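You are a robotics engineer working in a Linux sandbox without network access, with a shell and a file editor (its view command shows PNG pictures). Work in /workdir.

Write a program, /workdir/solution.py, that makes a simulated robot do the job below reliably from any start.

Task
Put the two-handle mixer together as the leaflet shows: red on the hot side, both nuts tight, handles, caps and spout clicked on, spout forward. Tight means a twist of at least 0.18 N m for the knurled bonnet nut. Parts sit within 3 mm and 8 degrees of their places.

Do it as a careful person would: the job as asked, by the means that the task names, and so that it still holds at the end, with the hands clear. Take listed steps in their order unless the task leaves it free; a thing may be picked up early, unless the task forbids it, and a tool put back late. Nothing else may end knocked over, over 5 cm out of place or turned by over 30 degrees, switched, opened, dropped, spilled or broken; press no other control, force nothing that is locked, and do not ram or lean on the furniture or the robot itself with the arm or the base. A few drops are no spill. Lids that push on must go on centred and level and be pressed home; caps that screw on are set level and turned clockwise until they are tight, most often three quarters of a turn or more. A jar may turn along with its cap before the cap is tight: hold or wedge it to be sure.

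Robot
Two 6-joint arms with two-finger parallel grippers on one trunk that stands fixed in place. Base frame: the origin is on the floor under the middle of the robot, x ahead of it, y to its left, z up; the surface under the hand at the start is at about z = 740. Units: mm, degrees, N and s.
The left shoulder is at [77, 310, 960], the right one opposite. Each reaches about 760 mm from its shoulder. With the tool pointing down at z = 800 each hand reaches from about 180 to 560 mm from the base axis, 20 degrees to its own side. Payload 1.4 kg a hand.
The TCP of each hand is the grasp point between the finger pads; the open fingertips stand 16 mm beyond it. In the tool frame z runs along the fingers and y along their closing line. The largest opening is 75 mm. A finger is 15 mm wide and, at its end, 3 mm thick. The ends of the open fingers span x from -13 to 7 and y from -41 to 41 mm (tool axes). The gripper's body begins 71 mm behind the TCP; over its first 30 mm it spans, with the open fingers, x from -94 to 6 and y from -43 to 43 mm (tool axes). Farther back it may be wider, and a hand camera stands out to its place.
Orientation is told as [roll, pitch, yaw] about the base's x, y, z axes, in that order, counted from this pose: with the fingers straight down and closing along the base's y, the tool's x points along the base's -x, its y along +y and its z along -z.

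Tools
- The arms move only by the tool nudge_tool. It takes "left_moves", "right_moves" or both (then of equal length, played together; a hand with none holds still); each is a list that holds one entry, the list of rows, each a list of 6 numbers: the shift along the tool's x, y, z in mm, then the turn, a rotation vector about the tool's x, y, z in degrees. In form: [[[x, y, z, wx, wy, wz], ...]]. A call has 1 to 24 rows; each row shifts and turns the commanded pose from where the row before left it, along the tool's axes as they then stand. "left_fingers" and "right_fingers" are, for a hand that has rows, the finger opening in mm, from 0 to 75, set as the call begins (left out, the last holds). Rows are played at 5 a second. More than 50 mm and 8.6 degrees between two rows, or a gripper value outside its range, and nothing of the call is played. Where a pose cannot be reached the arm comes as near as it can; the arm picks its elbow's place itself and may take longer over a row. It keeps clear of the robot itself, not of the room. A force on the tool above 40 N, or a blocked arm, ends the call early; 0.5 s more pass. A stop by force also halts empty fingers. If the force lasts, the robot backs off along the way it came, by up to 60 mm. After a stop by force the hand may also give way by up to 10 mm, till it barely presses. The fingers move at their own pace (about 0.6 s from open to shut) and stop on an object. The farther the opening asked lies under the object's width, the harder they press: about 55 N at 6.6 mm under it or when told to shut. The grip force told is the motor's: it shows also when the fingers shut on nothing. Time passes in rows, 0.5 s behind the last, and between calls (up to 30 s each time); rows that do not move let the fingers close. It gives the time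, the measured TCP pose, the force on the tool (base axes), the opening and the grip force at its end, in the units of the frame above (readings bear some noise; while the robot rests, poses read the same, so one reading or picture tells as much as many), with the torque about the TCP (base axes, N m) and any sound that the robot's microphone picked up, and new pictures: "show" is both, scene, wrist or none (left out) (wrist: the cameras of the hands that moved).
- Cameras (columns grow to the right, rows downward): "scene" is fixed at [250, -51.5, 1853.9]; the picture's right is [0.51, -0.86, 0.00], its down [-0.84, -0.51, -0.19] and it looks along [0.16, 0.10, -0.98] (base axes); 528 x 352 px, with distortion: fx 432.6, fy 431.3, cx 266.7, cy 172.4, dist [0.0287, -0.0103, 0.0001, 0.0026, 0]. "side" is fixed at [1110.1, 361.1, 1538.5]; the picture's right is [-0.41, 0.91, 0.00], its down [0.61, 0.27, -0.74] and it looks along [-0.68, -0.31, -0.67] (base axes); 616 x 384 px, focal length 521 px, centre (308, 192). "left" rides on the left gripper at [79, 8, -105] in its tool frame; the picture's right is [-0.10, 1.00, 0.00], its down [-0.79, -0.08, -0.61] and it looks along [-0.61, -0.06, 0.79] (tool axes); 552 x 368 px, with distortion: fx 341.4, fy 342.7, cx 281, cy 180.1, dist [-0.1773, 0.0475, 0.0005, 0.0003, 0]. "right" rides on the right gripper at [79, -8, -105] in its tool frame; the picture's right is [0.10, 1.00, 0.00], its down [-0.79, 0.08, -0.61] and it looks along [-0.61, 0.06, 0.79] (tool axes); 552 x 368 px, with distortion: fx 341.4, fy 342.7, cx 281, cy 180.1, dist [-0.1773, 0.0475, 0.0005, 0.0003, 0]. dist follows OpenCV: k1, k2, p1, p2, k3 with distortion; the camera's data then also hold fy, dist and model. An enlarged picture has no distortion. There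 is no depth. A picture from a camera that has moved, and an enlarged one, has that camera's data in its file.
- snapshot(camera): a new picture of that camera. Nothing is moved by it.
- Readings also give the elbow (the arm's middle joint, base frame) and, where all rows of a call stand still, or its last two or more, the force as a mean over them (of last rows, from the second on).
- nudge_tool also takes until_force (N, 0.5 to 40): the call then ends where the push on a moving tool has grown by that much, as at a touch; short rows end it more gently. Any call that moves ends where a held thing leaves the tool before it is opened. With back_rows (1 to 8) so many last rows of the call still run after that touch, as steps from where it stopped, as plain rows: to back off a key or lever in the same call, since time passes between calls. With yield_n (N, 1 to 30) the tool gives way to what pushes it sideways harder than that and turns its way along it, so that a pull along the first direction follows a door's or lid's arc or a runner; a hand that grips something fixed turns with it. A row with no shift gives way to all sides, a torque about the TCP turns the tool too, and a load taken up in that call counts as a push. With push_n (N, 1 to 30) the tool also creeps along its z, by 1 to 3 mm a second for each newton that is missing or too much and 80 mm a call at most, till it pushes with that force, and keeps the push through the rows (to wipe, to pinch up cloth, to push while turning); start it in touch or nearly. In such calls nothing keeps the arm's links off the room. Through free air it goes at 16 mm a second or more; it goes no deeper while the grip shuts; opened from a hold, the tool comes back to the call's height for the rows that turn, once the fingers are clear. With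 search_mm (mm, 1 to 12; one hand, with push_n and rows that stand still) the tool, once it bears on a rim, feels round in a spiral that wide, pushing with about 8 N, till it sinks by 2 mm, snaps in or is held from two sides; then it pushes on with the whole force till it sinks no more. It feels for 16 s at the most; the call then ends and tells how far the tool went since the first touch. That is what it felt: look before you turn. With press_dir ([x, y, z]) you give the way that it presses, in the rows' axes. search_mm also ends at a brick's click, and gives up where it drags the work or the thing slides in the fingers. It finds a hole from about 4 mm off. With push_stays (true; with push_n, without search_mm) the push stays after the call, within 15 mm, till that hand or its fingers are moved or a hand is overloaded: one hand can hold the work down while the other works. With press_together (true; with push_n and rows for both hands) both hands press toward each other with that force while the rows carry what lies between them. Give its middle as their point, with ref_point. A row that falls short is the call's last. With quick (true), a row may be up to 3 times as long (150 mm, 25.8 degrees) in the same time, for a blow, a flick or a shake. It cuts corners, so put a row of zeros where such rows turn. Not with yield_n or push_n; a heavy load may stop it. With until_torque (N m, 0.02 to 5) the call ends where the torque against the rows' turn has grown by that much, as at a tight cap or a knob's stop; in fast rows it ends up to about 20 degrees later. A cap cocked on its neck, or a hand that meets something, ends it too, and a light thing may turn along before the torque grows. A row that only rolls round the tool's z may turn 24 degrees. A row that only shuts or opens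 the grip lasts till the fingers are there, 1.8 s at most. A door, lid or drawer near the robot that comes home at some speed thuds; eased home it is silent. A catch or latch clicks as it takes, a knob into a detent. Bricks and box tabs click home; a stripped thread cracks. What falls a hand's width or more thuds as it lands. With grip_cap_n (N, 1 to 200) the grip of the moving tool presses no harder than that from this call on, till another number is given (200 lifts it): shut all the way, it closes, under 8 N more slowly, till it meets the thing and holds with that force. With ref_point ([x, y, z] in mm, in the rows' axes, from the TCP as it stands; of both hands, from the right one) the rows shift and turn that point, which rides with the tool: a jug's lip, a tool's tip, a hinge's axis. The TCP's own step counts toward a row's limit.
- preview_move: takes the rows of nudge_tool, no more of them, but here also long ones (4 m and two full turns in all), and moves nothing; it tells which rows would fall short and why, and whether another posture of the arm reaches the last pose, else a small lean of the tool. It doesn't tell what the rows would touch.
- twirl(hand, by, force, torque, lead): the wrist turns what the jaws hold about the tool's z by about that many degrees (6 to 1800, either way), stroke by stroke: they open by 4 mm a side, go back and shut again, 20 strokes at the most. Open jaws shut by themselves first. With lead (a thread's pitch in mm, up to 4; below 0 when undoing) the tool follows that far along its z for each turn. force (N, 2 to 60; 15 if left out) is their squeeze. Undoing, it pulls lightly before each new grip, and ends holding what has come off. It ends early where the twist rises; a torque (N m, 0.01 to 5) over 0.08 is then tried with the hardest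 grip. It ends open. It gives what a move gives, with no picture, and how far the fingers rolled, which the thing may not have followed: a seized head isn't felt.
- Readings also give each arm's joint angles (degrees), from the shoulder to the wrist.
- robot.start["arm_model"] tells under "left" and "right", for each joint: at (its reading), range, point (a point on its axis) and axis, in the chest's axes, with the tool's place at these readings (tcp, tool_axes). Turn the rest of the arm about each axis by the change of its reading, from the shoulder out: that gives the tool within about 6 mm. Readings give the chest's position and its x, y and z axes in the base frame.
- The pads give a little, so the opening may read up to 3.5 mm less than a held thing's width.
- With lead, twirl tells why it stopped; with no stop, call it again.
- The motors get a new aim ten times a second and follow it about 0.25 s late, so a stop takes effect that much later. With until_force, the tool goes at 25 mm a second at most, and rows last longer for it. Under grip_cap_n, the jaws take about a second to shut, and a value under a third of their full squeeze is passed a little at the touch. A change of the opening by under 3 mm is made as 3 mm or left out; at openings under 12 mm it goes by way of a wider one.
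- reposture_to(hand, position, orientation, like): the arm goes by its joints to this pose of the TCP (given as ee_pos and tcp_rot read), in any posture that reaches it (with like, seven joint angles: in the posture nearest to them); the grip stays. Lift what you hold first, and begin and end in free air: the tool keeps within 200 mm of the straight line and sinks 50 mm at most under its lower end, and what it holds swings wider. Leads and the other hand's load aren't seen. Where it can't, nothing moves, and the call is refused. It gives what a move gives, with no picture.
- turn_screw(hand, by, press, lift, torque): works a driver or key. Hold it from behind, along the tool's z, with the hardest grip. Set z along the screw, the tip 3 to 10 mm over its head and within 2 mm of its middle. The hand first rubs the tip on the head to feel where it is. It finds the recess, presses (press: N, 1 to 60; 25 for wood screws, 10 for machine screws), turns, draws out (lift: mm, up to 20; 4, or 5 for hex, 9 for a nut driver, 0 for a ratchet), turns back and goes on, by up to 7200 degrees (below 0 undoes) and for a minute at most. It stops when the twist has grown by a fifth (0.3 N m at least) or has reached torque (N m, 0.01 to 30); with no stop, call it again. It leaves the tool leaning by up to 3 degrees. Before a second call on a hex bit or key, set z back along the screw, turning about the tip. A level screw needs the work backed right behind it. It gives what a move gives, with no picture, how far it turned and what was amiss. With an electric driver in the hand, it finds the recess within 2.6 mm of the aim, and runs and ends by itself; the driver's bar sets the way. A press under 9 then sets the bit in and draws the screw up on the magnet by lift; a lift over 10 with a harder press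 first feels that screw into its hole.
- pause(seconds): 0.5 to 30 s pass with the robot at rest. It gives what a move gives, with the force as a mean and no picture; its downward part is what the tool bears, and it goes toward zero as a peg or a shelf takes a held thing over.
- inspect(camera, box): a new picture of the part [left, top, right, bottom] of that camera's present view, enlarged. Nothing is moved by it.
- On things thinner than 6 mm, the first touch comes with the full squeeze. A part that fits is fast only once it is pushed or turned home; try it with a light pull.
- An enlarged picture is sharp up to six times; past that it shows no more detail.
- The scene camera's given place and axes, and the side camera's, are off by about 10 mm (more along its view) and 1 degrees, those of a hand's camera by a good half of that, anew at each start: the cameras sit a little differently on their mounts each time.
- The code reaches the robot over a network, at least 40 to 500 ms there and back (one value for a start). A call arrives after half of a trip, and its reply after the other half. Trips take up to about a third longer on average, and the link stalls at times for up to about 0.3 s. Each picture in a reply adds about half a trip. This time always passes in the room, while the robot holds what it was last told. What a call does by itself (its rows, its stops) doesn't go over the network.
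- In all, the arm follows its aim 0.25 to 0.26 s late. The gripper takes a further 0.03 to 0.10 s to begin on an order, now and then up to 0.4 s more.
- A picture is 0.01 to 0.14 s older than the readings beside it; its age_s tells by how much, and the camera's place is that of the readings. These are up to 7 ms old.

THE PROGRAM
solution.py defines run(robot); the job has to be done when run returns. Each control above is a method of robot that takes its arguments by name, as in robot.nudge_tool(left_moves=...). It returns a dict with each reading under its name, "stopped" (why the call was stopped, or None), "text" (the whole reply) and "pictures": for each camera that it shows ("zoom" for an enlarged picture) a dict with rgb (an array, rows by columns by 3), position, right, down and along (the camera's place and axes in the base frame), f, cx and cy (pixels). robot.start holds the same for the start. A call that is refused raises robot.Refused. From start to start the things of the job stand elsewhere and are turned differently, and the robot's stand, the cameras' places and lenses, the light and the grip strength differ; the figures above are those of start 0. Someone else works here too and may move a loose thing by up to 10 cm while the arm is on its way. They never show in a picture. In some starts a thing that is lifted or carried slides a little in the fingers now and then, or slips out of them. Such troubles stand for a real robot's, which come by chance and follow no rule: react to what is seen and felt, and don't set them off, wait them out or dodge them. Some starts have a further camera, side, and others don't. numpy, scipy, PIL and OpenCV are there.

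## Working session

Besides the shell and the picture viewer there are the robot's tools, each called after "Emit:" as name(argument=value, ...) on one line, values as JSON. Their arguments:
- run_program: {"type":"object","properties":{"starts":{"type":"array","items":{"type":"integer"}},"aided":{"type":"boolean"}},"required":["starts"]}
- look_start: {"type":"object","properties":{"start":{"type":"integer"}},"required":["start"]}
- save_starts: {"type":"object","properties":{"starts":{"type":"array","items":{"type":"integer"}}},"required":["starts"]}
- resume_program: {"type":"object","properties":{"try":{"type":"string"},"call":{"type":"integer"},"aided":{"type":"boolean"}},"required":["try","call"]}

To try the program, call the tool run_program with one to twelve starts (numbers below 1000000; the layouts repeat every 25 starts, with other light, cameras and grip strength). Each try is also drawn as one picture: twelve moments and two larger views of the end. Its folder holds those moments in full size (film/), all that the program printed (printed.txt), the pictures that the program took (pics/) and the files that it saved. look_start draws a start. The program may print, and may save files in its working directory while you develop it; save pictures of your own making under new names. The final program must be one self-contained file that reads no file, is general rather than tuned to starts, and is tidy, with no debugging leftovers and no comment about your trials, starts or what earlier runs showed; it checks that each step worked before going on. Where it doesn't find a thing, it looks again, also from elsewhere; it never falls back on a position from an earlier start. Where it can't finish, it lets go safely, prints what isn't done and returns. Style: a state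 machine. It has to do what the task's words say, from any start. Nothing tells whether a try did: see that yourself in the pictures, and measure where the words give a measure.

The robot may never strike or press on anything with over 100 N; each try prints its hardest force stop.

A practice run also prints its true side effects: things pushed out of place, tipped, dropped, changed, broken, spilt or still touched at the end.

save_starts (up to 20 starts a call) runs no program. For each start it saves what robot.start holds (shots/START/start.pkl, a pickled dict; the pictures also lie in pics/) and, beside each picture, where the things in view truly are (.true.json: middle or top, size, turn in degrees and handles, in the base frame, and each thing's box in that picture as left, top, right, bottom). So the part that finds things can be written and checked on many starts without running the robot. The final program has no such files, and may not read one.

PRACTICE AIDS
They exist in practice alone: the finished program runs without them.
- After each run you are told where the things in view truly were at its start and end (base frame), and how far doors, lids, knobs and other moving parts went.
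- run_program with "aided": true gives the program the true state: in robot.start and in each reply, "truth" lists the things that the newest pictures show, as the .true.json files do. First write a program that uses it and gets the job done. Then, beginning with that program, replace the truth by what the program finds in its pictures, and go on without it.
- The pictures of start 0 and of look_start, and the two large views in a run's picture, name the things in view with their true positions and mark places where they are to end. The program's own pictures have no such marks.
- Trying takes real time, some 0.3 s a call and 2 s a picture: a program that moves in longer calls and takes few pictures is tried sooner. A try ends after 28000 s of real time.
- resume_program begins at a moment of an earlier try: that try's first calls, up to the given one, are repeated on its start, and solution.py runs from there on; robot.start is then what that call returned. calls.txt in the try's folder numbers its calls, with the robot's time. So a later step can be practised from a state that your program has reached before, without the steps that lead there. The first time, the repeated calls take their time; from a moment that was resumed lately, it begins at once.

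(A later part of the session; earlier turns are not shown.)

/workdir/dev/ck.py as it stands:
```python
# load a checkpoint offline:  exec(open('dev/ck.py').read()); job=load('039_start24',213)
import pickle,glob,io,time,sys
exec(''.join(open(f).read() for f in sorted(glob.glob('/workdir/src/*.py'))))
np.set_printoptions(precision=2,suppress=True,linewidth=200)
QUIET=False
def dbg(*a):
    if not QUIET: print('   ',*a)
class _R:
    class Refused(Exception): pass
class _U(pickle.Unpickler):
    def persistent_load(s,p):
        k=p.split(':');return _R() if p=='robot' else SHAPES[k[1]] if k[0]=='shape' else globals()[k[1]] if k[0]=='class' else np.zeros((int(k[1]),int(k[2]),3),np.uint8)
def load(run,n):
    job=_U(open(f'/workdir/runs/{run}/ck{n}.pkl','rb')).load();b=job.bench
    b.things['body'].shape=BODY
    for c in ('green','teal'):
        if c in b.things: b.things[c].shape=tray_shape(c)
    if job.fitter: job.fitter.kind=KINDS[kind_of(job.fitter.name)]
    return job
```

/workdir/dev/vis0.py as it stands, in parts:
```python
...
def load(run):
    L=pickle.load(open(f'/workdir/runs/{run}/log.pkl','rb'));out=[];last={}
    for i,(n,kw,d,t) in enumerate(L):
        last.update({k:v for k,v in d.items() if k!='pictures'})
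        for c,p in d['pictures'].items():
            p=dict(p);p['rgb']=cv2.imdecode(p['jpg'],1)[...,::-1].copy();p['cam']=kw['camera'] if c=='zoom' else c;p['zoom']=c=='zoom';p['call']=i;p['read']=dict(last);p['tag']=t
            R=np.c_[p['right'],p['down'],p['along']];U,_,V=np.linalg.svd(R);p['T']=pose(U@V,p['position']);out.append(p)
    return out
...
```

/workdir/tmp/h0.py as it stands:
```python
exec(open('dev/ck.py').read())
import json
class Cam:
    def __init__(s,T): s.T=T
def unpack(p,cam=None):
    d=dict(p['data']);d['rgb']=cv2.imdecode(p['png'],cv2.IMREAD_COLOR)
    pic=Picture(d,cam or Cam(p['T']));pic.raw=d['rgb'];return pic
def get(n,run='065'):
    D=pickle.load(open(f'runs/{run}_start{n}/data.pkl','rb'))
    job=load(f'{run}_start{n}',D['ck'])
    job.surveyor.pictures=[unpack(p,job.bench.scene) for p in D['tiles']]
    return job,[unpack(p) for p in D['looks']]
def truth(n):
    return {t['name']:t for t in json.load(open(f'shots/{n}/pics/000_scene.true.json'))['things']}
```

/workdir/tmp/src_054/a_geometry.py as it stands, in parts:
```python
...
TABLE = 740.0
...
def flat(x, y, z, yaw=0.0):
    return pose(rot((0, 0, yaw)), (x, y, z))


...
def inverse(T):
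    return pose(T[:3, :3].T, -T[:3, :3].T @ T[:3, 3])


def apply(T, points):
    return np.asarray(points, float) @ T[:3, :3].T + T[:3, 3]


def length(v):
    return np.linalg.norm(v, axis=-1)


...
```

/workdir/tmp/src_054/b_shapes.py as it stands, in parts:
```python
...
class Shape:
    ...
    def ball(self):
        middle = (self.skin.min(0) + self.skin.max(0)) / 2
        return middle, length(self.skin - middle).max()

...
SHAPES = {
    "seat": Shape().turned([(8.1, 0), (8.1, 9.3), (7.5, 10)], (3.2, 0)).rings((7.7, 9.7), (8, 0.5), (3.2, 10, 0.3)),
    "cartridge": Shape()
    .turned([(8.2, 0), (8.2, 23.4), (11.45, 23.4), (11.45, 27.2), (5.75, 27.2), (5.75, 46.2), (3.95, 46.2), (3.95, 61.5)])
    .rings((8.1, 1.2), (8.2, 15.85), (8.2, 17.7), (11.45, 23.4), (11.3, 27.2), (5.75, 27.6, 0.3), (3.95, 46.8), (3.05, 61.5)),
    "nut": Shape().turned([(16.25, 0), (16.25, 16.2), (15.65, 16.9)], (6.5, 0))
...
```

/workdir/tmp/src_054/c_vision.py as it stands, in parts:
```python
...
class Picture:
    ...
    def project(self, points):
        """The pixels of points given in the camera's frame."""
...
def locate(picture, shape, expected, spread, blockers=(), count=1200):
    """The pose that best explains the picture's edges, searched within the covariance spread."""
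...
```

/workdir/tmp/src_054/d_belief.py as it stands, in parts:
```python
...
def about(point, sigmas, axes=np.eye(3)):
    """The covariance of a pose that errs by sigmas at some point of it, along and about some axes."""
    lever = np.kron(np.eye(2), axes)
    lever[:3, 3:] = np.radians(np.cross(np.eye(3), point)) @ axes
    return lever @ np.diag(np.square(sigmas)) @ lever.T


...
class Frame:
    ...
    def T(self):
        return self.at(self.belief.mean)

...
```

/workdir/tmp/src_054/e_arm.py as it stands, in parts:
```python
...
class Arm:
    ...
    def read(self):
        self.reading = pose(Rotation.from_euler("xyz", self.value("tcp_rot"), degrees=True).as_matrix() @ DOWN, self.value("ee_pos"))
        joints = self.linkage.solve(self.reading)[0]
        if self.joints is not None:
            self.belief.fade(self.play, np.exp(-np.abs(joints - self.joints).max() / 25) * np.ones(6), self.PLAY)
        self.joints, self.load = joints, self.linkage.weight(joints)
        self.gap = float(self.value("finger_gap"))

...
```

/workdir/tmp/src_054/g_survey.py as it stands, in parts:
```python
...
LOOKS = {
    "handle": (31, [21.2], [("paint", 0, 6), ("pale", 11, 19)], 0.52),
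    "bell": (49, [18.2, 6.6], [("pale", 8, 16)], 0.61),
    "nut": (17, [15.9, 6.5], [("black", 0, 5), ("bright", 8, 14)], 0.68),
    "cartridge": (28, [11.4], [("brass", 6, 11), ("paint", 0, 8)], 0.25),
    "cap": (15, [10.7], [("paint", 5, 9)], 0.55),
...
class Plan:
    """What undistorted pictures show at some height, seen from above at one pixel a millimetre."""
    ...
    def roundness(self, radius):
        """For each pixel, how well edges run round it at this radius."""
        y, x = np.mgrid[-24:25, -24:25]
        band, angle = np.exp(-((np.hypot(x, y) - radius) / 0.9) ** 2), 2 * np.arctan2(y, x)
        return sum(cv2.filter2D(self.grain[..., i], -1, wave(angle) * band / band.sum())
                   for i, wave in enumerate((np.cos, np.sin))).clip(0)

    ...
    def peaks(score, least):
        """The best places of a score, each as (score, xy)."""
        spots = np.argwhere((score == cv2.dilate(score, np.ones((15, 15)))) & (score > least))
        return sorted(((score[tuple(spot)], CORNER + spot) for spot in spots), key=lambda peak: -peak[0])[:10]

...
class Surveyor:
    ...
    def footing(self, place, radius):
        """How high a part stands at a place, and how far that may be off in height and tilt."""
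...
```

View /workdir/tmp/a.png

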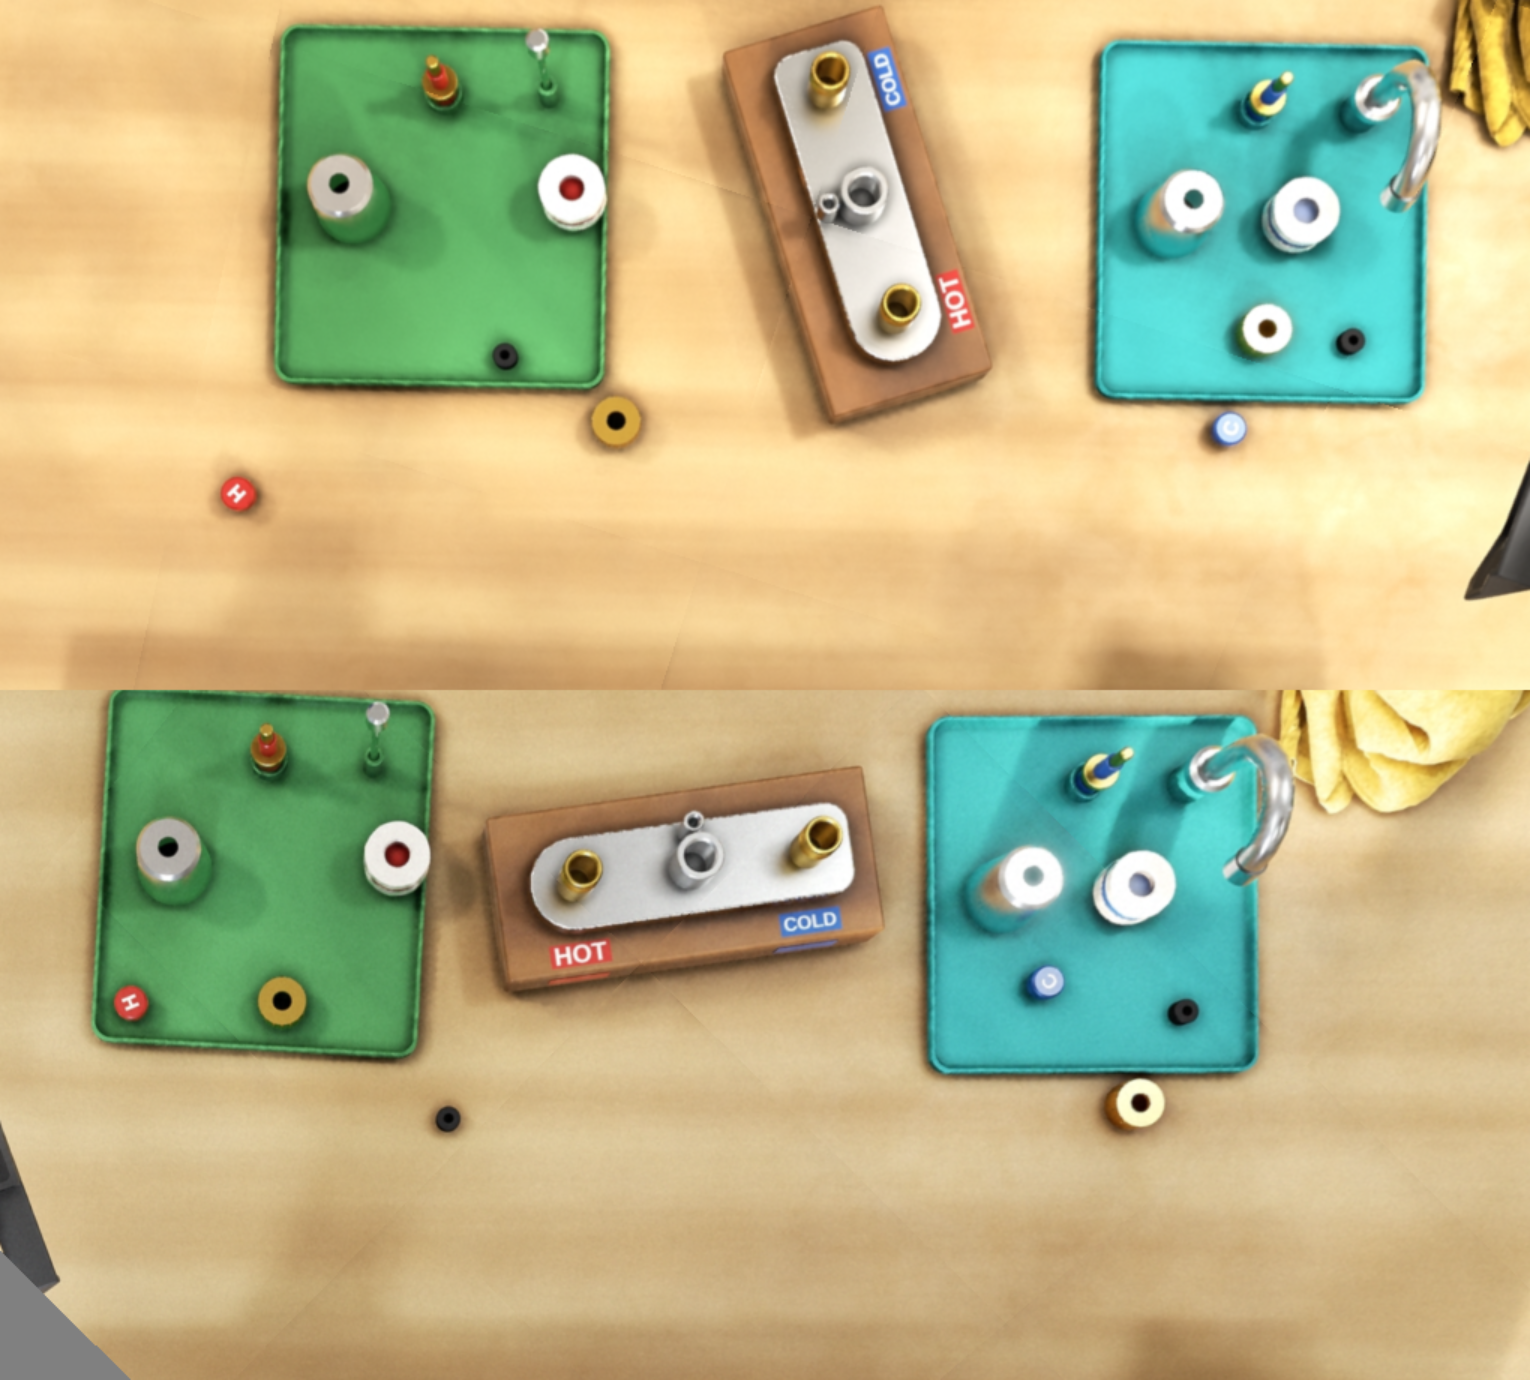

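View /workdir/tmp/b.png

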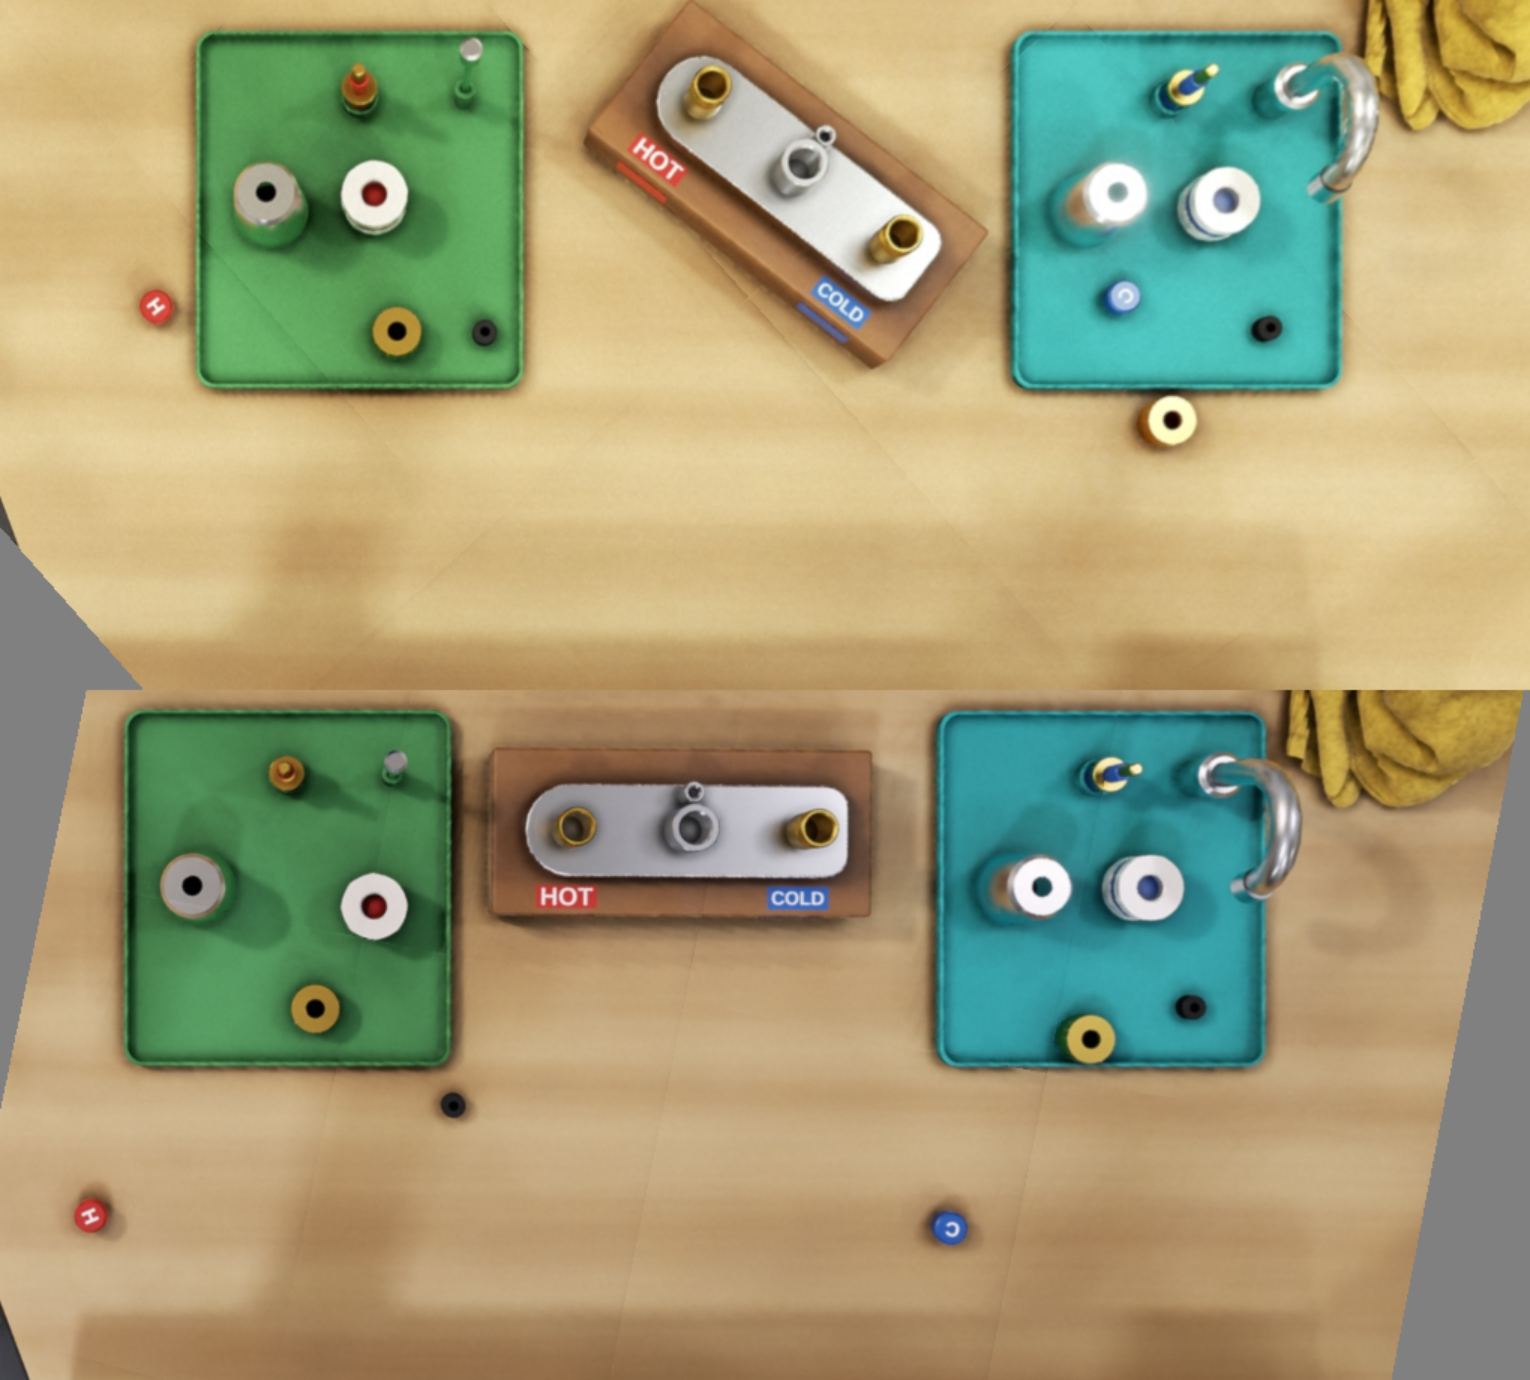

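```bash
cd /workdir && for r in runs/*; do n=$(ls $r/pics 2>/dev/null | wc -l); echo -n "$(basename $r):$n "; done; echo; ls runs/065_start332/pics | head -30; du -sh runs; find . -type f | wc -l; cat dev/tail.py
```

```text
003_start0:0 004_start0:0 005_start0:0 005_start12:0 006_start0:0 007_start0:0 008_start0:0 009_start0:0 010_start0:0 011_start0:0 012_start0:0 012_start1:0 012_start3:0 013_start0:0 014_start0:0 015_start0:0 016_start0:0 017_start0:0 018_start0:0 019_start0:0 020_start0:0 021_start0:0 022_start0:0 023_start0:0 024_start0:0 025_start0:0 026_start0:0 027_start0:0 028_start0:0 029_start0:0 030_start0:0 030_start2:0 030_start5:0 030_start6:0 031_start1:0 031_start10:0 031_start11:0 031_start13:0 031_start16:0 031_start17:0 031_start20:0 031_start22:0 031_start23:0 031_start8:0 032_start0:0 033_start0:0 033_start16:0 033_start20:0 033_start6:0 034_start1:0 034_start11:0 034_start14:0 034_start2:0 034_start22:0 034_start4:0 034_start7:0 034_start9:0 035_start14:0 035_start19:0 035_start2:0 035_start21:0 035_start3:0 035_start5:0 036_start14:0 036_start15:0 036_start18:0 036_start2:0 036_start24:0 036_start3:0 036_start4:0 036_start5:0 036_start7:0 036_start9:0 037_start14:0 037_start21:0 037_start3:0 037_start9:0 038_start15:0 038_start2:0 038_start24:0 038_start5:0 039_start15:0 039_start2:0 039_start24:0 039_start5:0 040_start26:0 040_start27:0 040_start30:0 040_start36:0 040_start37:0 040_start39:0 040_start40:0 040_start44:0 040_start48:0 040_start49:0 041_start24:0 041_start5:0 041_start74:0 041_start99:0 042_start31:0 042_start33:0 042_start35:0 042_start51:0 042_start52:0 042_start61:0 042_start64:0 042_start65:0 042_start69:0 042_start73:0 043_start52:0 044_start52:0 045_start100:0 045_start103:0 045_start104:0 045_start107:0 045_start109:0 045_start113:0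 045_start116:0 045_start117:0 045_start118:0 045_start120:0 051_start118:0 051_start121:0 051_start122:0 051_start224:0 051_start227:0 051_start229:0 051_start243:0 051_start280:0 051_start288:0 051_start293:0 052_start301:0 052_start303:0 052_start305:0 052_start306:0 052_start308:0 052_start310:0 052_start312:0 052_start314:0 052_start316:0 052_start319:0 054_start215:0 054_start265:0 054_start273:0 054_start319:0 054_start321:0 054_start322:0 054_start323:0 054_start325:0 054_start327:0 054_start329:0 054_start332:0 054_start344:0 056_start215:634 056_start332:1590 065_start208:116 065_start215:118 065_start235:116 065_start257:118 065_start258:116 065_start294:118 065_start332:118 065_start343:116 065_start345:118 065_start367:116 065_start375:118 065_start390:116 
000_left.json
000_left.png
000_right.json
000_right.png
000_scene.json
000_scene.png
000_side.json
000_side.png
001_left.json
001_left.png
002_right.json
002_right.png
005_zoom.json
005_zoom.png
006_zoom.json
006_zoom.png
007_zoom.json
007_zoom.png
008_zoom.json
008_zoom.png
009_zoom.json
009_zoom.png
010_zoom.json
010_zoom.png
011_zoom.json
011_zoom.png
013_zoom.json
013_zoom.png
014_zoom.json
014_zoom.png
1.2G	runs
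7906

# ================================================================ development only
import resource,pickle,time,sys,os,base64,zlib
np.set_printoptions(precision=2,suppress=True,linewidth=200)
class Log:
    def __init__(s,robot):
        s.r=robot;s.log=[];s.start=robot.start;s.Refused=robot.Refused;s.n=globals().get('CALL0',0);s.t0=time.time()
    def __getattr__(s,name):
        f=getattr(s.r,name)
        def g(**kw):
            r=f(**kw);s.n+=1
            if 'truth' in r: s.truth=r['truth']
            odd=[l for l in r['text'].split('\n') if l and not l.startswith(('clock','left_','right_','chest','left joints','right joints')) ] if name not in('inspect','snapshot') else []
            odd=[l for l in odd if 'picture' not in l.lower() and 'truth' not in l and 'stops so far' not in l]
            if odd: print('   [%d] %s:'%(s.n,name),' | '.join(odd)[:330])
            s.log.append((s.n,name,kw,{k:v for k,v in r.items() if k not in('pictures','text','truth')}))
            return r
        return g
LOG=None;VERBOSE=True
def dbg(*a): say('  ',*a)
def say(*a): print('%d'%LOG.n,*a,flush=True)
_locate=locate
def locate(picture,shape,expected,spread,blockers=(),**k):
    t=time.time();fit=_locate(picture,shape,expected,spread,blockers,**k);FITS.append((fit,blockers,expected,time.time()-t));return fit
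FITS=[]
def overlay(picture,shape,T,blockers,name):
    im=cv2.resize(picture.raw,None,fx=1.5,fy=1.5,interpolation=cv2.INTER_CUBIC)
    for u in Outline(picture,shape,T,blockers).pixels: cv2.circle(im,tuple(int(v) for v in ((u+.5)*1.5-.5)*16),14,(255,0,255),-1,cv2.LINE_AA,4)
    if picture.camera.parent: im=im[::-1,::-1]
    cv2.imwrite('v%04d_%s.jpg'%(LOG.n,name.replace(' ','_')),im[...,::-1])
_pinit=Picture.__init__
def pinit(s,data,camera): _pinit(s,data,camera);s.raw=np.ascontiguousarray(data['rgb']);s.data={k:v for k,v in data.items() if k!='rgb'};s.n=LOG.n
Picture.__init__=pinit
_fit=Bench.fit
def fit_(s,picture,thing,*a):
    globals()['SUR']=0;r=_fit(s,picture,thing,*a);TRIED.append('%s%s:%.2f%s'%(picture.camera.name[0],'z' if picture.focal[0]>500 else '',FITS[-1][0].score,'' if r and SUR<10 else '(%.0f%s)'%(SUR,'' if r else 'x')));return r
Bench.fit=fit_;TRIED=[]
_see=Bench.see
def see(s,pictures,thing,*a,**k):
    FITS.clear();TRIED.clear();before=thing.local;ok=_see(s,pictures,thing,*a,**k);n=len(pictures)
    if VERBOSE: say('  see',thing.name,'%.2f'%ok if ok else 'NO',' | '.join(' '.join(TRIED[i:i+n]) for i in range(0,len(TRIED),n)),'moved',untwist(inverse(before)@thing.local).round(1))
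    for picture in pictures:
        T=inverse(picture.camera.T)@thing.T
        overlay(picture,thing.shape,T,s.blockers(picture,thing,T),picture.camera.name[0]+'_'+thing.name)
        with open('seen.pkl','ab') as f: pickle.dump(dict(n=picture.n,name=thing.name,ok=ok,score=ok,T=T,cam=picture.camera.T,data=picture.data,png=cv2.imencode('.jpg',picture.raw,[cv2.IMWRITE_JPEG_QUALITY,95])[1],
            gap=picture.camera.parent.gap if picture.camera.parent else None,mount=picture.camera.local,parent=getattr(thing.parent,'name',None),others={n:t.T for n,t in s.things.items()}),f)
    return ok
Bench.see=see;SUR=0
_sur=Belief.surprise
def sur(s,*a): globals()['SUR']=_sur(s,*a);return SUR
Belief.surprise=sur
def state(arm,T=None,tag=''):
    W=arm.T;r=arm.link.readings
    say(tag,arm.name[0],'t',r['clock'],W[:3,3].round(1),'' if T is None else 'e %s %s'%((W[:3,3]-T[:3,3]).round(1),rotvec(W[:3,:3]@T[:3,:3].T).round(1)),'F',arm.value('contact_force'),'M',arm.value('wrist_torque'),'dq',(arm.linkage.solve(arm.command)[0]-arm.joints).round(1),'gap',arm.gap,arm.value('gripper_force'))
def truth(*names):
    for t in getattr(LOG,'truth',[]):
        if any(n in t['name'] for n in names): say('   truth',t['name'],t['centre'],t['yaw'],t['tilt'],t['foot_top_z'])
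class _P(pickle.Pickler):
    def persistent_id(s,o):
        if o is LOG: return 'robot'
        if isinstance(o,Shape):
            for k,v in SHAPES.items():
                if v is o: return 'shape:'+k
        if isinstance(o,type) and o.__name__ in globals() and globals()[o.__name__] is o and o.__module__==Link.__module__: return 'class:'+o.__name__
        if isinstance(o,np.ndarray) and o.dtype==np.float32 and o.ndim==3: return 'img:1:1'
        if isinstance(o,np.ndarray) and o.dtype==np.uint8 and o.ndim==3: return 'img:%d:%d'%o.shape[:2]
class _U(pickle.Unpickler):
    def persistent_load(s,p):
        k=p.split(':');return LOG if p=='robot' else SHAPES[k[1]] if k[0]=='shape' else globals()[k[1]] if k[0]=='class' else np.zeros((int(k[1]),int(k[2]),3),np.uint8)
def checkpoint(job,tag=''):
    with open('ck%d.pkl'%LOG.n,'wb') as f: _P(f).dump(job)
    say('==',tag)
def restore():
    import io
    job=_U(io.BytesIO(zlib.decompress(base64.b64decode(CKPT)))).load()
    b=getattr(job,'bench',job)
    b.things['body'].shape=BODY
    for c in ('green','teal'):
        if c in b.things: b.things[c].shape=tray_shape(c)
    if not isinstance(b.scene,Camera):
        b.link.heard=''
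        for c,n in [(a.camera,a.name) for a in b.arms.values()]+[(b.scene,'scene')]:
            c.__class__=Camera;c.link=b.link;c.name=n;c.first=Picture(LOG.snapshot(camera=n)['pictures'][n],c)
    if getattr(job,'fitter',None): job.fitter.kind=KINDS[kind_of(job.fitter.name)]
    return job
def _wrap(name):
    f=getattr(Job,name)
    def g(s):
        s.next=name;s.bench.link.readings.pop('pictures',None)
        checkpoint(s,'%s %s t=%.0f real=%.0f cpu=%.0f mem=%d'%(name.upper(),s.todo[:1],s.bench.link.readings['clock'],time.time()-LOG.t0,time.process_time(),resource.getrusage(0).ru_maxrss/1024))
        return f(s)
    setattr(Job,name,g)
for _n,_f in list(vars(Job).items()):
    if callable(_f) and _f.__code__.co_argcount==1 and not _n.startswith('_'): _wrap(_n)
_tiles=Surveyor.tiles
def tiles(s):
    r=_tiles(s);cv2.imwrite('p%04d.jpg'%LOG.n,Plan(r,15).image[::-1,::-1,::-1].astype(np.uint8));return r
Surveyor.tiles=tiles
def resume(R):
    job=restore();job.run(getattr(job,job.next))
_run=globals().get('run')
def run(robot):
    globals()['LOG']=Log(robot);out=sys.stdout
    class Tee:
        def write(s,t):
            open('log.txt','a').write(t)
        def flush(s): pass
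    sys.stdout=Tee()
    try: (globals().get('main') or (resume if 'CKPT' in globals() else _run))(LOG)
    finally:
        sys.stdout=out;lines=open('log.txt').read().split('\n')
        print('\n'.join(l[:160] for l in lines if l.startswith(('Trouble','Not done','The mixer')))[-1500:])
        pickle.dump(LOG.log,open('log.pkl','wb'));print('calls',LOG.n,'real %.0f s cpu %.0f'%(time.time()-LOG.t0,time.process_time()))
```

```bash
cd /workdir && cat src/e_arm.py | sed -n 1,80p; cat shots/332/pics/000_scene.true.json | head -c 600; ls shots/332 shots/332/pics
```

```text
# ---------------------------------------------------------------- the robot


class Link:
    """Calls the robot and keeps its latest readings."""

    def __init__(self, robot):
        self.robot, self.readings, self.arms, self.heard = robot, dict(robot.start), [], ""

    def __call__(self, tool, **arguments):
        reply = getattr(self.robot, tool)(**arguments)
        self.readings.update(reply)
        self.heard += f" {reply['heard']}" if reply.get("heard") else ""
        for arm in self.arms:
            arm.read()
        return reply

    def wait(self):
        """Waits till both arms have come to rest."""
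        for _ in range(4):
            before = [arm.reading[:3, 3] for arm in self.arms]
            self("pause", seconds=0.5)
            if all(length(arm.reading[:3, 3] - place) < 0.35 for arm, place in zip(self.arms, before)):
                return


class Camera(Frame):
    def __init__(self, link, belief, name, arm, sigmas):
        data = link.readings["pictures"][name]
        U, _, V = np.linalg.svd(np.c_[data["right"], data["down"], data["along"]])
        T = pose(U @ V, data["position"])
        super().__init__(belief, arm, T if arm is None else inverse(arm.reading) @ T, sigmas)
        self.link, self.name, self.first = link, name, Picture(data, self)

    def picture(self, reply=None):
        """The picture that came with a reply, or else a new one."""
        if not reply or self.name not in reply.get("pictures", {}):
            reply = self.link("snapshot", camera=self.name)
        return Picture(reply["pictures"][self.name], self)

    def enlarged(self, corner, size):
        corner = np.clip(corner, 0, self.first.size - size)
        reply = self.link("inspect", camera=self.name, box=[int(v) for v in (*corner, *(corner + size))])
        return Picture(reply["pictures"]["zoom"], self)

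    def close_up(self, points, margin=12):
        """An enlarged picture of what lies round some points of the room."""
        pixels, whole = self.first.project(apply(inverse(self.T), points)), self.first.size
        size = whole * np.clip(((np.ptp(pixels, axis=0) + 2 * margin) / whole).max(), 0.17, 0.9)
        return self.enlarged((pixels.min(0) + pixels.max(0) - size) / 2, size)


class Arm:
    """An arm that is told true poses; the belief turns them into what its motors must read."""

    SAG = np.array([0, 0.05, 0.18, 0.45, 1.1, 0])         # degrees for each N m
    PLAY = np.array([0.04, 0.06, 0.08, 0.2, 0.2, 0.3])

    def __init__(self, link, belief, name):
        self.link, self.belief, self.name, self.side = link, belief, name, SIDES[name]
        self.linkage = Linkage(self.side, link.readings["chest position"][2])
        self.offsets = belief.add([1, 1, 1, 2, 2, 3])
        self.sag = belief.add([0, 0.04, 0.1, 0.25, 0.4, 0])
        self.stand = belief.add([8, 8, 6])
        self.play = belief.add(self.PLAY)
        self.joints, self.lag, self.adrift = None, np.zeros(6), False
        self.read()
        self.command = self.reading
        self.camera = Camera(link, belief, name, self, [4, 4, 9, 0.4, 0.4, 0.4])
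        link.arms.append(self)

    def value(self, key):
        return np.array(self.link.readings[f"{self.name}_{key}"], float)

    def read(self):
        self.reading = pose(Rotation.from_euler("xyz", self.value("tcp_rot"), degrees=True).as_matrix() @ DOWN, self.value("ee_pos"))
        joints = self.linkage.solve(self.reading)[0]
        if self.joints is not None:
            self.belief.fade(self.play, np.exp(-np.abs(joints - self.joints).max() / 25) * np.ones(6), self.PLAY)
{"time_s": 0.0, "things": [{"name": "faucet body", "centre": [519.0, -95.0, 783.0], "size": [250.0, 110.0, 86.0], "yaw": 18.0, "tilt": 0, "foot_top_z": [740.0, 826.0], "box": [231, 126, 313, 218]}, {"name": "rubber seat", "centre": [425.0, 136.0, 749.0], "size": [16.0, 16.0, 10.0], "yaw": 63.0, "tilt": 0, "foot_top_z": [744.0, 754.0], "box": [198, 223, 204, 230]}, {"name": "hot cartridge", "centre": [600.0, 180.0, 775.0], "size": [23.0, 23.0, 62.0], "yaw": -90.0, "tilt": 0, "foot_top_z": [744.0, 806.0], "box": [165, 166, 174, 176]}, {"name": "cover bell", "centre": [525.0, 240.0, 768.0], "sizeshots/332:
pics
start.pkl

shots/332/pics:
000_left.json
000_left.png
000_left.true.json
000_right.json
000_right.png
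000_right.true.json
000_scene.json
000_scene.png
000_scene.true.json
000_side.json
000_side.png
000_side.true.json
```

```bash
cd /workdir && ls runs/*/p*.jpg | wc -l; ls runs/*/p*.jpg | cut -d/ -f2 | sort -u | wc -l; cat > tmp/h2.py <<'E'
exec(open('tmp/h0.py').read())
QUIET=True
NAMES={'rubber seat':'seat','hot cartridge':'cartridge','cold cartridge':'cartridge','cover bell':'bell','knurled bonnet nut':'nut','red banded handle':'handle','blue banded handle':'handle','hot index cap':'cap','cold index cap':'cap'}
def things(n): return json.load(open(f'shots/{n}/pics/000_scene.true.json'))['things']
for n in map(int,sys.argv[1:]):
    job,looks=get(n);S=job.surveyor;b=job.bench;T=things(n)
    off=np.array([t['centre'][:2] for t in T if t['name']=='faucet body'][0])-b.things['body'].T[:2,3]
    print('=====',n,off)
    for kind,(height,radii,bands,usual) in LOOKS.items():
        plan=Plan(S.pictures,height+2)
        edges=np.prod([plan.roundness(r) for r in radii],0)**(1/len(radii))
        out=[];t0=time.time()
        for score,place in plan.peaks(edges/usual,0.3):
            if S.footing(place,radii[0])[0]>TABLE+10 or place[0]<165: continue
            h,sig=S.footing(place,radii[0]);P=flat(*place,h);back=inverse(b.scene.T)
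            pic=min(S.pictures,key=lambda p:length(p.project(apply(back@P,SHAPES[kind].ball[0]))-p.size/2))
            fit=locate(pic,SHAPES[kind],back@P,about((0,0,0),[1.5,1.5,1,1,1,1]),count=200)
            near=min(T,key=lambda t:length(np.array(t['centre'][:2])-off-place)+100*('tray' in t['name']))
            d=length(np.array(near['centre'][:2])-off-place)
            out.append('%s%.2f/%.2f'%('*' if NAMES.get(near['name'])==kind and d<10 else near['name'].split()[-1]+':' if d<25 else '',score,fit.score))
        print('%-10s'%kind,' '.join(out),'%.1fs'%(time.time()-t0))
E
python3 tmp/h2.py 332 258 375 215 208 345 > tmp/o1.txt & python3 tmp/h2.py 294 257 235 390 367 343 > tmp/o2.txt; wait; cat tmp/o1.txt tmp/o2.txt
```

```text
51
14
===== 332 [4.9  5.82]
handle     bell:1.19/0.40 nut:1.14/0.42 bell:1.12/0.41 *1.08/0.51 nut:0.94/0.34 *0.86/0.55 handle:0.71/0.34 0.71/0.20 0.70/0.27 0.6s
bell       *0.95/0.54 nut:0.82/0.47 *0.82/0.59 cap:0.58/0.23 nut:0.52/0.30 cap:0.49/0.22 0.4s
nut        *0.94/0.51 *0.94/0.64 seat:0.54/0.26 cap:0.53/0.33 seat:0.50/0.23 cap:0.48/0.41 0.45/0.24 0.4s
cartridge  cap:2.75/0.31 *2.20/0.49 seat:2.09/0.21 *2.06/0.52 seat:2.03/0.29 cap:1.92/0.35 0.4s
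cap        *1.16/0.64 seat:0.99/0.48 *0.95/0.59 seat:0.92/0.48 cartridge:0.76/0.44 0.2s
seat       handle:1.24/0.49 *1.07/0.78 handle:1.00/0.26 *0.98/0.67 0.69/0.16 cap:0.69/0.38 0.68/0.31 0.3s
===== 258 [-0.15 -5.48]
handle     bell:1.29/0.39 bell:1.17/0.38 *1.12/0.57 nut:1.04/0.29 nut:0.92/0.28 *0.91/0.53 handle:0.75/0.25 cap:0.74/0.26 bell:0.64/0.25 0.6s
bell       *0.99/0.62 *0.93/0.65 nut:0.68/0.37 cap:0.57/0.17 nut:0.53/0.32 handle:0.46/0.33 0.42/0.32 0.4s
nut        *0.97/0.64 *0.97/0.61 cap:0.54/0.38 seat:0.50/0.29 seat:0.49/0.22 cap:0.43/0.30 cap:0.42/0.26 0.4s
cartridge  cap:2.64/0.35 *2.08/0.47 seat:2.05/0.40 seat:2.00/0.22 *1.77/0.48 cap:1.70/0.25 0.4s
cap        *1.21/0.62 seat:1.00/0.52 seat:0.98/0.46 *0.79/0.53 rod:0.76/0.31 *0.69/0.41 0.3s
seat       handle:1.22/0.44 *1.08/0.75 *1.04/0.71 handle:0.93/0.23 0.75/0.30 cap:0.70/0.33 cartridge:0.65/0.28 0.3s
===== 375 [2.64 0.1 ]
handle     bell:1.29/0.40 *1.19/0.61 *1.13/0.58 nut:1.13/0.38 bell:1.01/0.32 nut:0.98/0.32 handle:0.78/0.40 bell:0.63/0.26 0.5s
bell       *1.04/0.61 *0.93/0.63 nut:0.66/0.41 cap:0.63/0.20 nut:0.58/0.31 cap:0.48/0.17 handle:0.47/0.34 0.4s
nut        *0.99/0.65 *0.95/0.62 cap:0.63/0.40 seat:0.56/0.28 seat:0.51/0.27 cap:0.46/0.36 0.44/0.28 0.41/0.20 0.4s
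cartridge  cap:2.46/0.30 *2.23/0.48 seat:2.12/0.22 seat:2.09/0.32 cap:1.86/0.23 *1.86/0.50 rod:1.55/0.23 0.4s
cap        *1.16/0.64 seat:0.99/0.45 seat:0.99/0.48 *0.93/0.54 rod:0.76/0.36 cartridge:0.75/0.42 0.3s
seat       handle:1.24/0.48 handle:1.12/0.30 *1.05/0.76 *0.91/0.62 cap:0.86/0.36 0.84/0.37 cap:0.69/0.28 0.3s
===== 215 [-2.61  1.66]
handle     *1.21/0.63 bell:1.20/0.46 *1.19/0.67 bell:0.96/0.35 nut:0.92/0.29 nut:0.88/0.27 handle:0.73/0.31 bell:0.64/0.31 0.5s
bell       *1.12/0.60 *0.97/0.70 nut:0.71/0.36 cap:0.59/0.23 nut:0.56/0.38 cap:0.53/0.21 cartridge:0.51/0.14 handle:0.46/0.28 0.4s
nut        *0.98/0.70 *0.95/0.67 cap:0.59/0.43 cartridge:0.55/0.39 seat:0.54/0.25 seat:0.52/0.25 cap:0.48/0.37 0.4s
cartridge  cap:2.67/0.27 *2.66/0.65 cap:2.49/0.34 seat:2.28/0.22 seat:2.05/0.36 *1.83/0.49 0.4s
cap        *1.35/0.72 *1.11/0.64 seat:1.03/0.50 seat:0.98/0.48 cartridge:0.83/0.45 0.3s
seat       handle:1.17/0.54 *1.15/0.70 handle:1.12/0.33 *1.05/0.76 rod:0.78/0.44 cap:0.74/0.32 0.2s
===== 208 [ 3.9  -2.99]
handle     *1.31/0.58 bell:1.23/0.43 *1.16/0.58 bell:1.02/0.38 nut:0.92/0.38 nut:0.90/0.30 cap:0.79/0.28 handle:0.73/0.27 0.5s
bell       *1.04/0.52 *0.97/0.63 cap:0.63/0.20 nut:0.59/0.31 nut:0.55/0.26 0.53/0.25 handle:0.50/0.30 handle:0.48/0.36 0.5s
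nut        *0.98/0.63 *0.93/0.59 cap:0.59/0.44 seat:0.54/0.26 cap:0.51/0.35 seat:0.49/0.29 0.44/0.23 0.4s
cartridge  cap:2.40/0.27 seat:2.22/0.29 seat:2.06/0.24 cap:2.02/0.30 *2.00/0.56 *1.87/0.47 1.45/0.20 0.5s
cap        *1.35/0.74 *1.10/0.54 seat:1.01/0.50 seat:0.99/0.50 cartridge:0.70/0.34 0.68/0.29 0.3s
seat       handle:1.22/0.37 handle:1.21/0.48 *0.98/0.77 *0.96/0.75 cap:0.80/0.35 cap:0.80/0.37 0.70/0.32 0.2s
===== 345 [ 7.07 -2.23]
handle     bell:1.25/0.42 *1.12/0.60 *1.12/0.61 nut:1.04/0.38 bell:1.02/0.36 nut:0.96/0.34 handle:0.76/0.37 0.5s
bell       *1.03/0.58 nut:0.92/0.44 *0.91/0.62 nut:0.54/0.33 cap:0.53/0.17 cap:0.49/0.19 handle:0.43/0.32 handle:0.43/0.34 seat:0.43/0.14 0.4s
nut        *0.98/0.61 *0.90/0.74 seat:0.53/0.29 seat:0.51/0.23 cap:0.50/0.43 cap:0.49/0.33 0.3s
cartridge  cap:2.33/0.32 seat:2.15/0.40 seat:2.11/0.21 *1.97/0.44 cap:1.96/0.29 *1.78/0.49 0.4s
cap        *1.22/0.66 *1.18/0.65 seat:1.04/0.48 seat:1.01/0.50 cartridge:0.69/0.39 cartridge:0.69/0.39 0.2s
seat       handle:1.21/0.52 handle:1.08/0.30 *1.06/0.68 *1.04/0.77 cap:0.84/0.31 0.72/0.34 cap:0.65/0.32 0.2s
===== 294 [ 5.02 -1.93]
handle     *1.15/0.57 bell:1.07/0.34 bell:1.06/0.39 *1.06/0.58 nut:0.95/0.40 nut:0.70/0.28 0.64/0.28 cap:0.59/0.21 0.5s
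bell       *1.07/0.60 *0.80/0.58 nut:0.80/0.38 cap:0.62/0.25 nut:0.49/0.24 cap:0.48/0.16 0.4s
nut        *1.03/0.62 *0.84/0.55 cap:0.56/0.36 seat:0.54/0.30 seat:0.51/0.24 cap:0.48/0.33 0.43/0.20 0.4s
cartridge  cap:2.44/0.34 seat:2.30/0.36 seat:2.13/0.21 cap:2.08/0.34 *1.97/0.45 *1.80/0.52 0.4s
cap        *1.11/0.63 seat:1.04/0.53 *1.00/0.62 seat:0.95/0.47 rod:0.73/0.35 cartridge:0.69/0.37 0.3s
seat       handle:1.21/0.47 *1.00/0.75 *0.95/0.66 handle:0.94/0.25 0.82/0.31 cap:0.76/0.33 0.66/0.15 0.2s
===== 257 [-2.24 -1.1 ]
handle     *1.26/0.56 bell:1.25/0.40 *1.08/0.59 nut:1.06/0.38 nut:1.06/0.38 bell:1.04/0.36 bell:0.61/0.26 0.5s
bell       *1.07/0.60 *1.03/0.64 nut:0.85/0.45 cap:0.62/0.29 cap:0.53/0.23 nut:0.51/0.28 0.3s
nut        *1.00/0.65 *0.86/0.59 cap:0.55/0.40 cap:0.54/0.39 seat:0.52/0.28 seat:0.51/0.25 0.3s
cartridge  cap:2.45/0.33 cap:2.31/0.31 seat:2.12/0.23 *1.94/0.54 seat:1.90/0.30 *1.86/0.49 0.4s
cap        *1.21/0.65 *1.17/0.68 seat:1.00/0.48 seat:0.89/0.45 cartridge:0.67/0.35 0.2s
seat       handle:1.20/0.49 *1.05/0.72 handle:1.01/0.28 *0.93/0.63 0.81/0.37 cap:0.80/0.39 cap:0.67/0.32 0.3s
===== 235 [-3.3   2.82]
handle     *1.21/0.56 *1.21/0.58 bell:1.20/0.34 bell:1.10/0.40 nut:1.02/0.32 nut:1.01/0.39 cap:0.68/0.28 handle:0.67/0.38 0.5s
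bell       *1.05/0.60 *0.86/0.57 nut:0.84/0.35 cap:0.57/0.28 nut:0.54/0.29 handle:0.49/0.33 0.3s
nut        *1.02/0.64 *0.82/0.59 cap:0.58/0.33 seat:0.55/0.37 cap:0.51/0.34 seat:0.51/0.27 0.43/0.20 0.4s
cartridge  cap:2.37/0.26 seat:2.28/0.38 seat:2.16/0.24 cap:2.08/0.25 *1.76/0.46 *1.74/0.51 0.3s
cap        seat:1.08/0.53 *1.07/0.59 *0.96/0.46 seat:0.96/0.45 rod:0.77/0.33 cartridge:0.64/0.34 0.3s
seat       handle:1.17/0.45 *1.05/0.66 *1.03/0.73 handle:0.92/0.28 0.91/0.38 cap:0.84/0.35 0.2s
===== 390 [1.71 0.54]
handle     *1.19/0.57 *1.15/0.60 bell:0.99/0.36 bell:0.99/0.29 nut:0.88/0.22 nut:0.74/0.24 cap:0.62/0.19 0.5s
bell       *1.04/0.63 *1.01/0.58 nut:0.60/0.21 cap:0.54/0.22 nut:0.51/0.21 handle:0.47/0.35 handle:0.46/0.27 0.4s
nut        *0.95/0.56 *0.90/0.59 cap:0.53/0.30 seat:0.51/0.19 seat:0.46/0.21 cap:0.42/0.33 cartridge:0.40/0.30 0.4s
cartridge  cap:2.35/0.43 seat:2.24/0.29 seat:2.06/0.24 *2.01/0.52 cap:1.88/0.25 *1.73/0.48 1.49/0.16 0.5s
cap        *1.42/0.76 *0.98/0.60 seat:0.97/0.47 seat:0.95/0.48 cap:0.69/0.33 cartridge:0.68/0.32 0.3s
seat       handle:1.05/0.43 handle:0.99/0.33 *0.93/0.73 *0.89/0.63 cap:0.72/0.36 0.62/0.31 rod:0.60/0.25 0.3s
===== 367 [-11.19   2.87]
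handle     *1.16/0.59 bell:1.16/0.49 *1.15/0.61 bell:1.07/0.28 nut:0.90/0.29 nut:0.89/0.27 handle:0.79/0.27 0.5s
bell       *0.93/0.53 *0.91/0.67 nut:0.83/0.38 cartridge:0.67/0.18 cap:0.55/0.23 nut:0.52/0.25 handle:0.49/0.31 0.47/0.23 0.5s
nut        *1.01/0.66 *0.96/0.60 cartridge:0.65/0.37 seat:0.57/0.30 seat:0.52/0.30 cap:0.51/0.26 cap:0.48/0.35 0.4s
cartridge  *2.60/0.66 seat:2.34/0.35 seat:2.14/0.22 cap:2.03/0.29 cap:1.90/0.24 *1.62/0.40 0.4s
cap        *1.14/0.57 *1.12/0.62 seat:1.08/0.50 seat:1.02/0.49 cartridge:0.87/0.45 cartridge:0.67/0.28 0.2s
seat       handle:1.23/0.33 handle:1.09/0.51 *1.05/0.71 *0.97/0.74 cartridge:0.92/0.37 cap:0.85/0.35 rod:0.78/0.29 cartridge:0.69/0.37 0.3s
===== 343 [ 5.79 -5.33]
handle     *1.16/0.56 *1.15/0.59 bell:1.15/0.37 nut:1.01/0.34 bell:0.96/0.37 nut:0.79/0.27 0.76/0.23 0.5s
bell       *1.06/0.64 *1.03/0.61 nut:0.90/0.43 nut:0.54/0.25 cap:0.53/0.14 cap:0.53/0.18 0.4s
nut        *0.97/0.59 *0.90/0.60 seat:0.56/0.27 cap:0.54/0.42 cap:0.52/0.34 seat:0.47/0.25 0.46/0.35 0.4s
cartridge  cap:2.32/0.26 seat:2.24/0.34 seat:2.19/0.22 cap:2.04/0.27 *2.04/0.55 *1.80/0.53 1.47/0.21 0.5s
cap        *1.11/0.63 *1.09/0.64 seat:1.02/0.52 seat:0.99/0.51 cartridge:0.69/0.34 0.66/0.27 0.2s
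seat       handle:1.09/0.36 handle:1.08/0.45 *0.95/0.73 *0.93/0.76 cap:0.88/0.36 cap:0.71/0.30 0.2s
```

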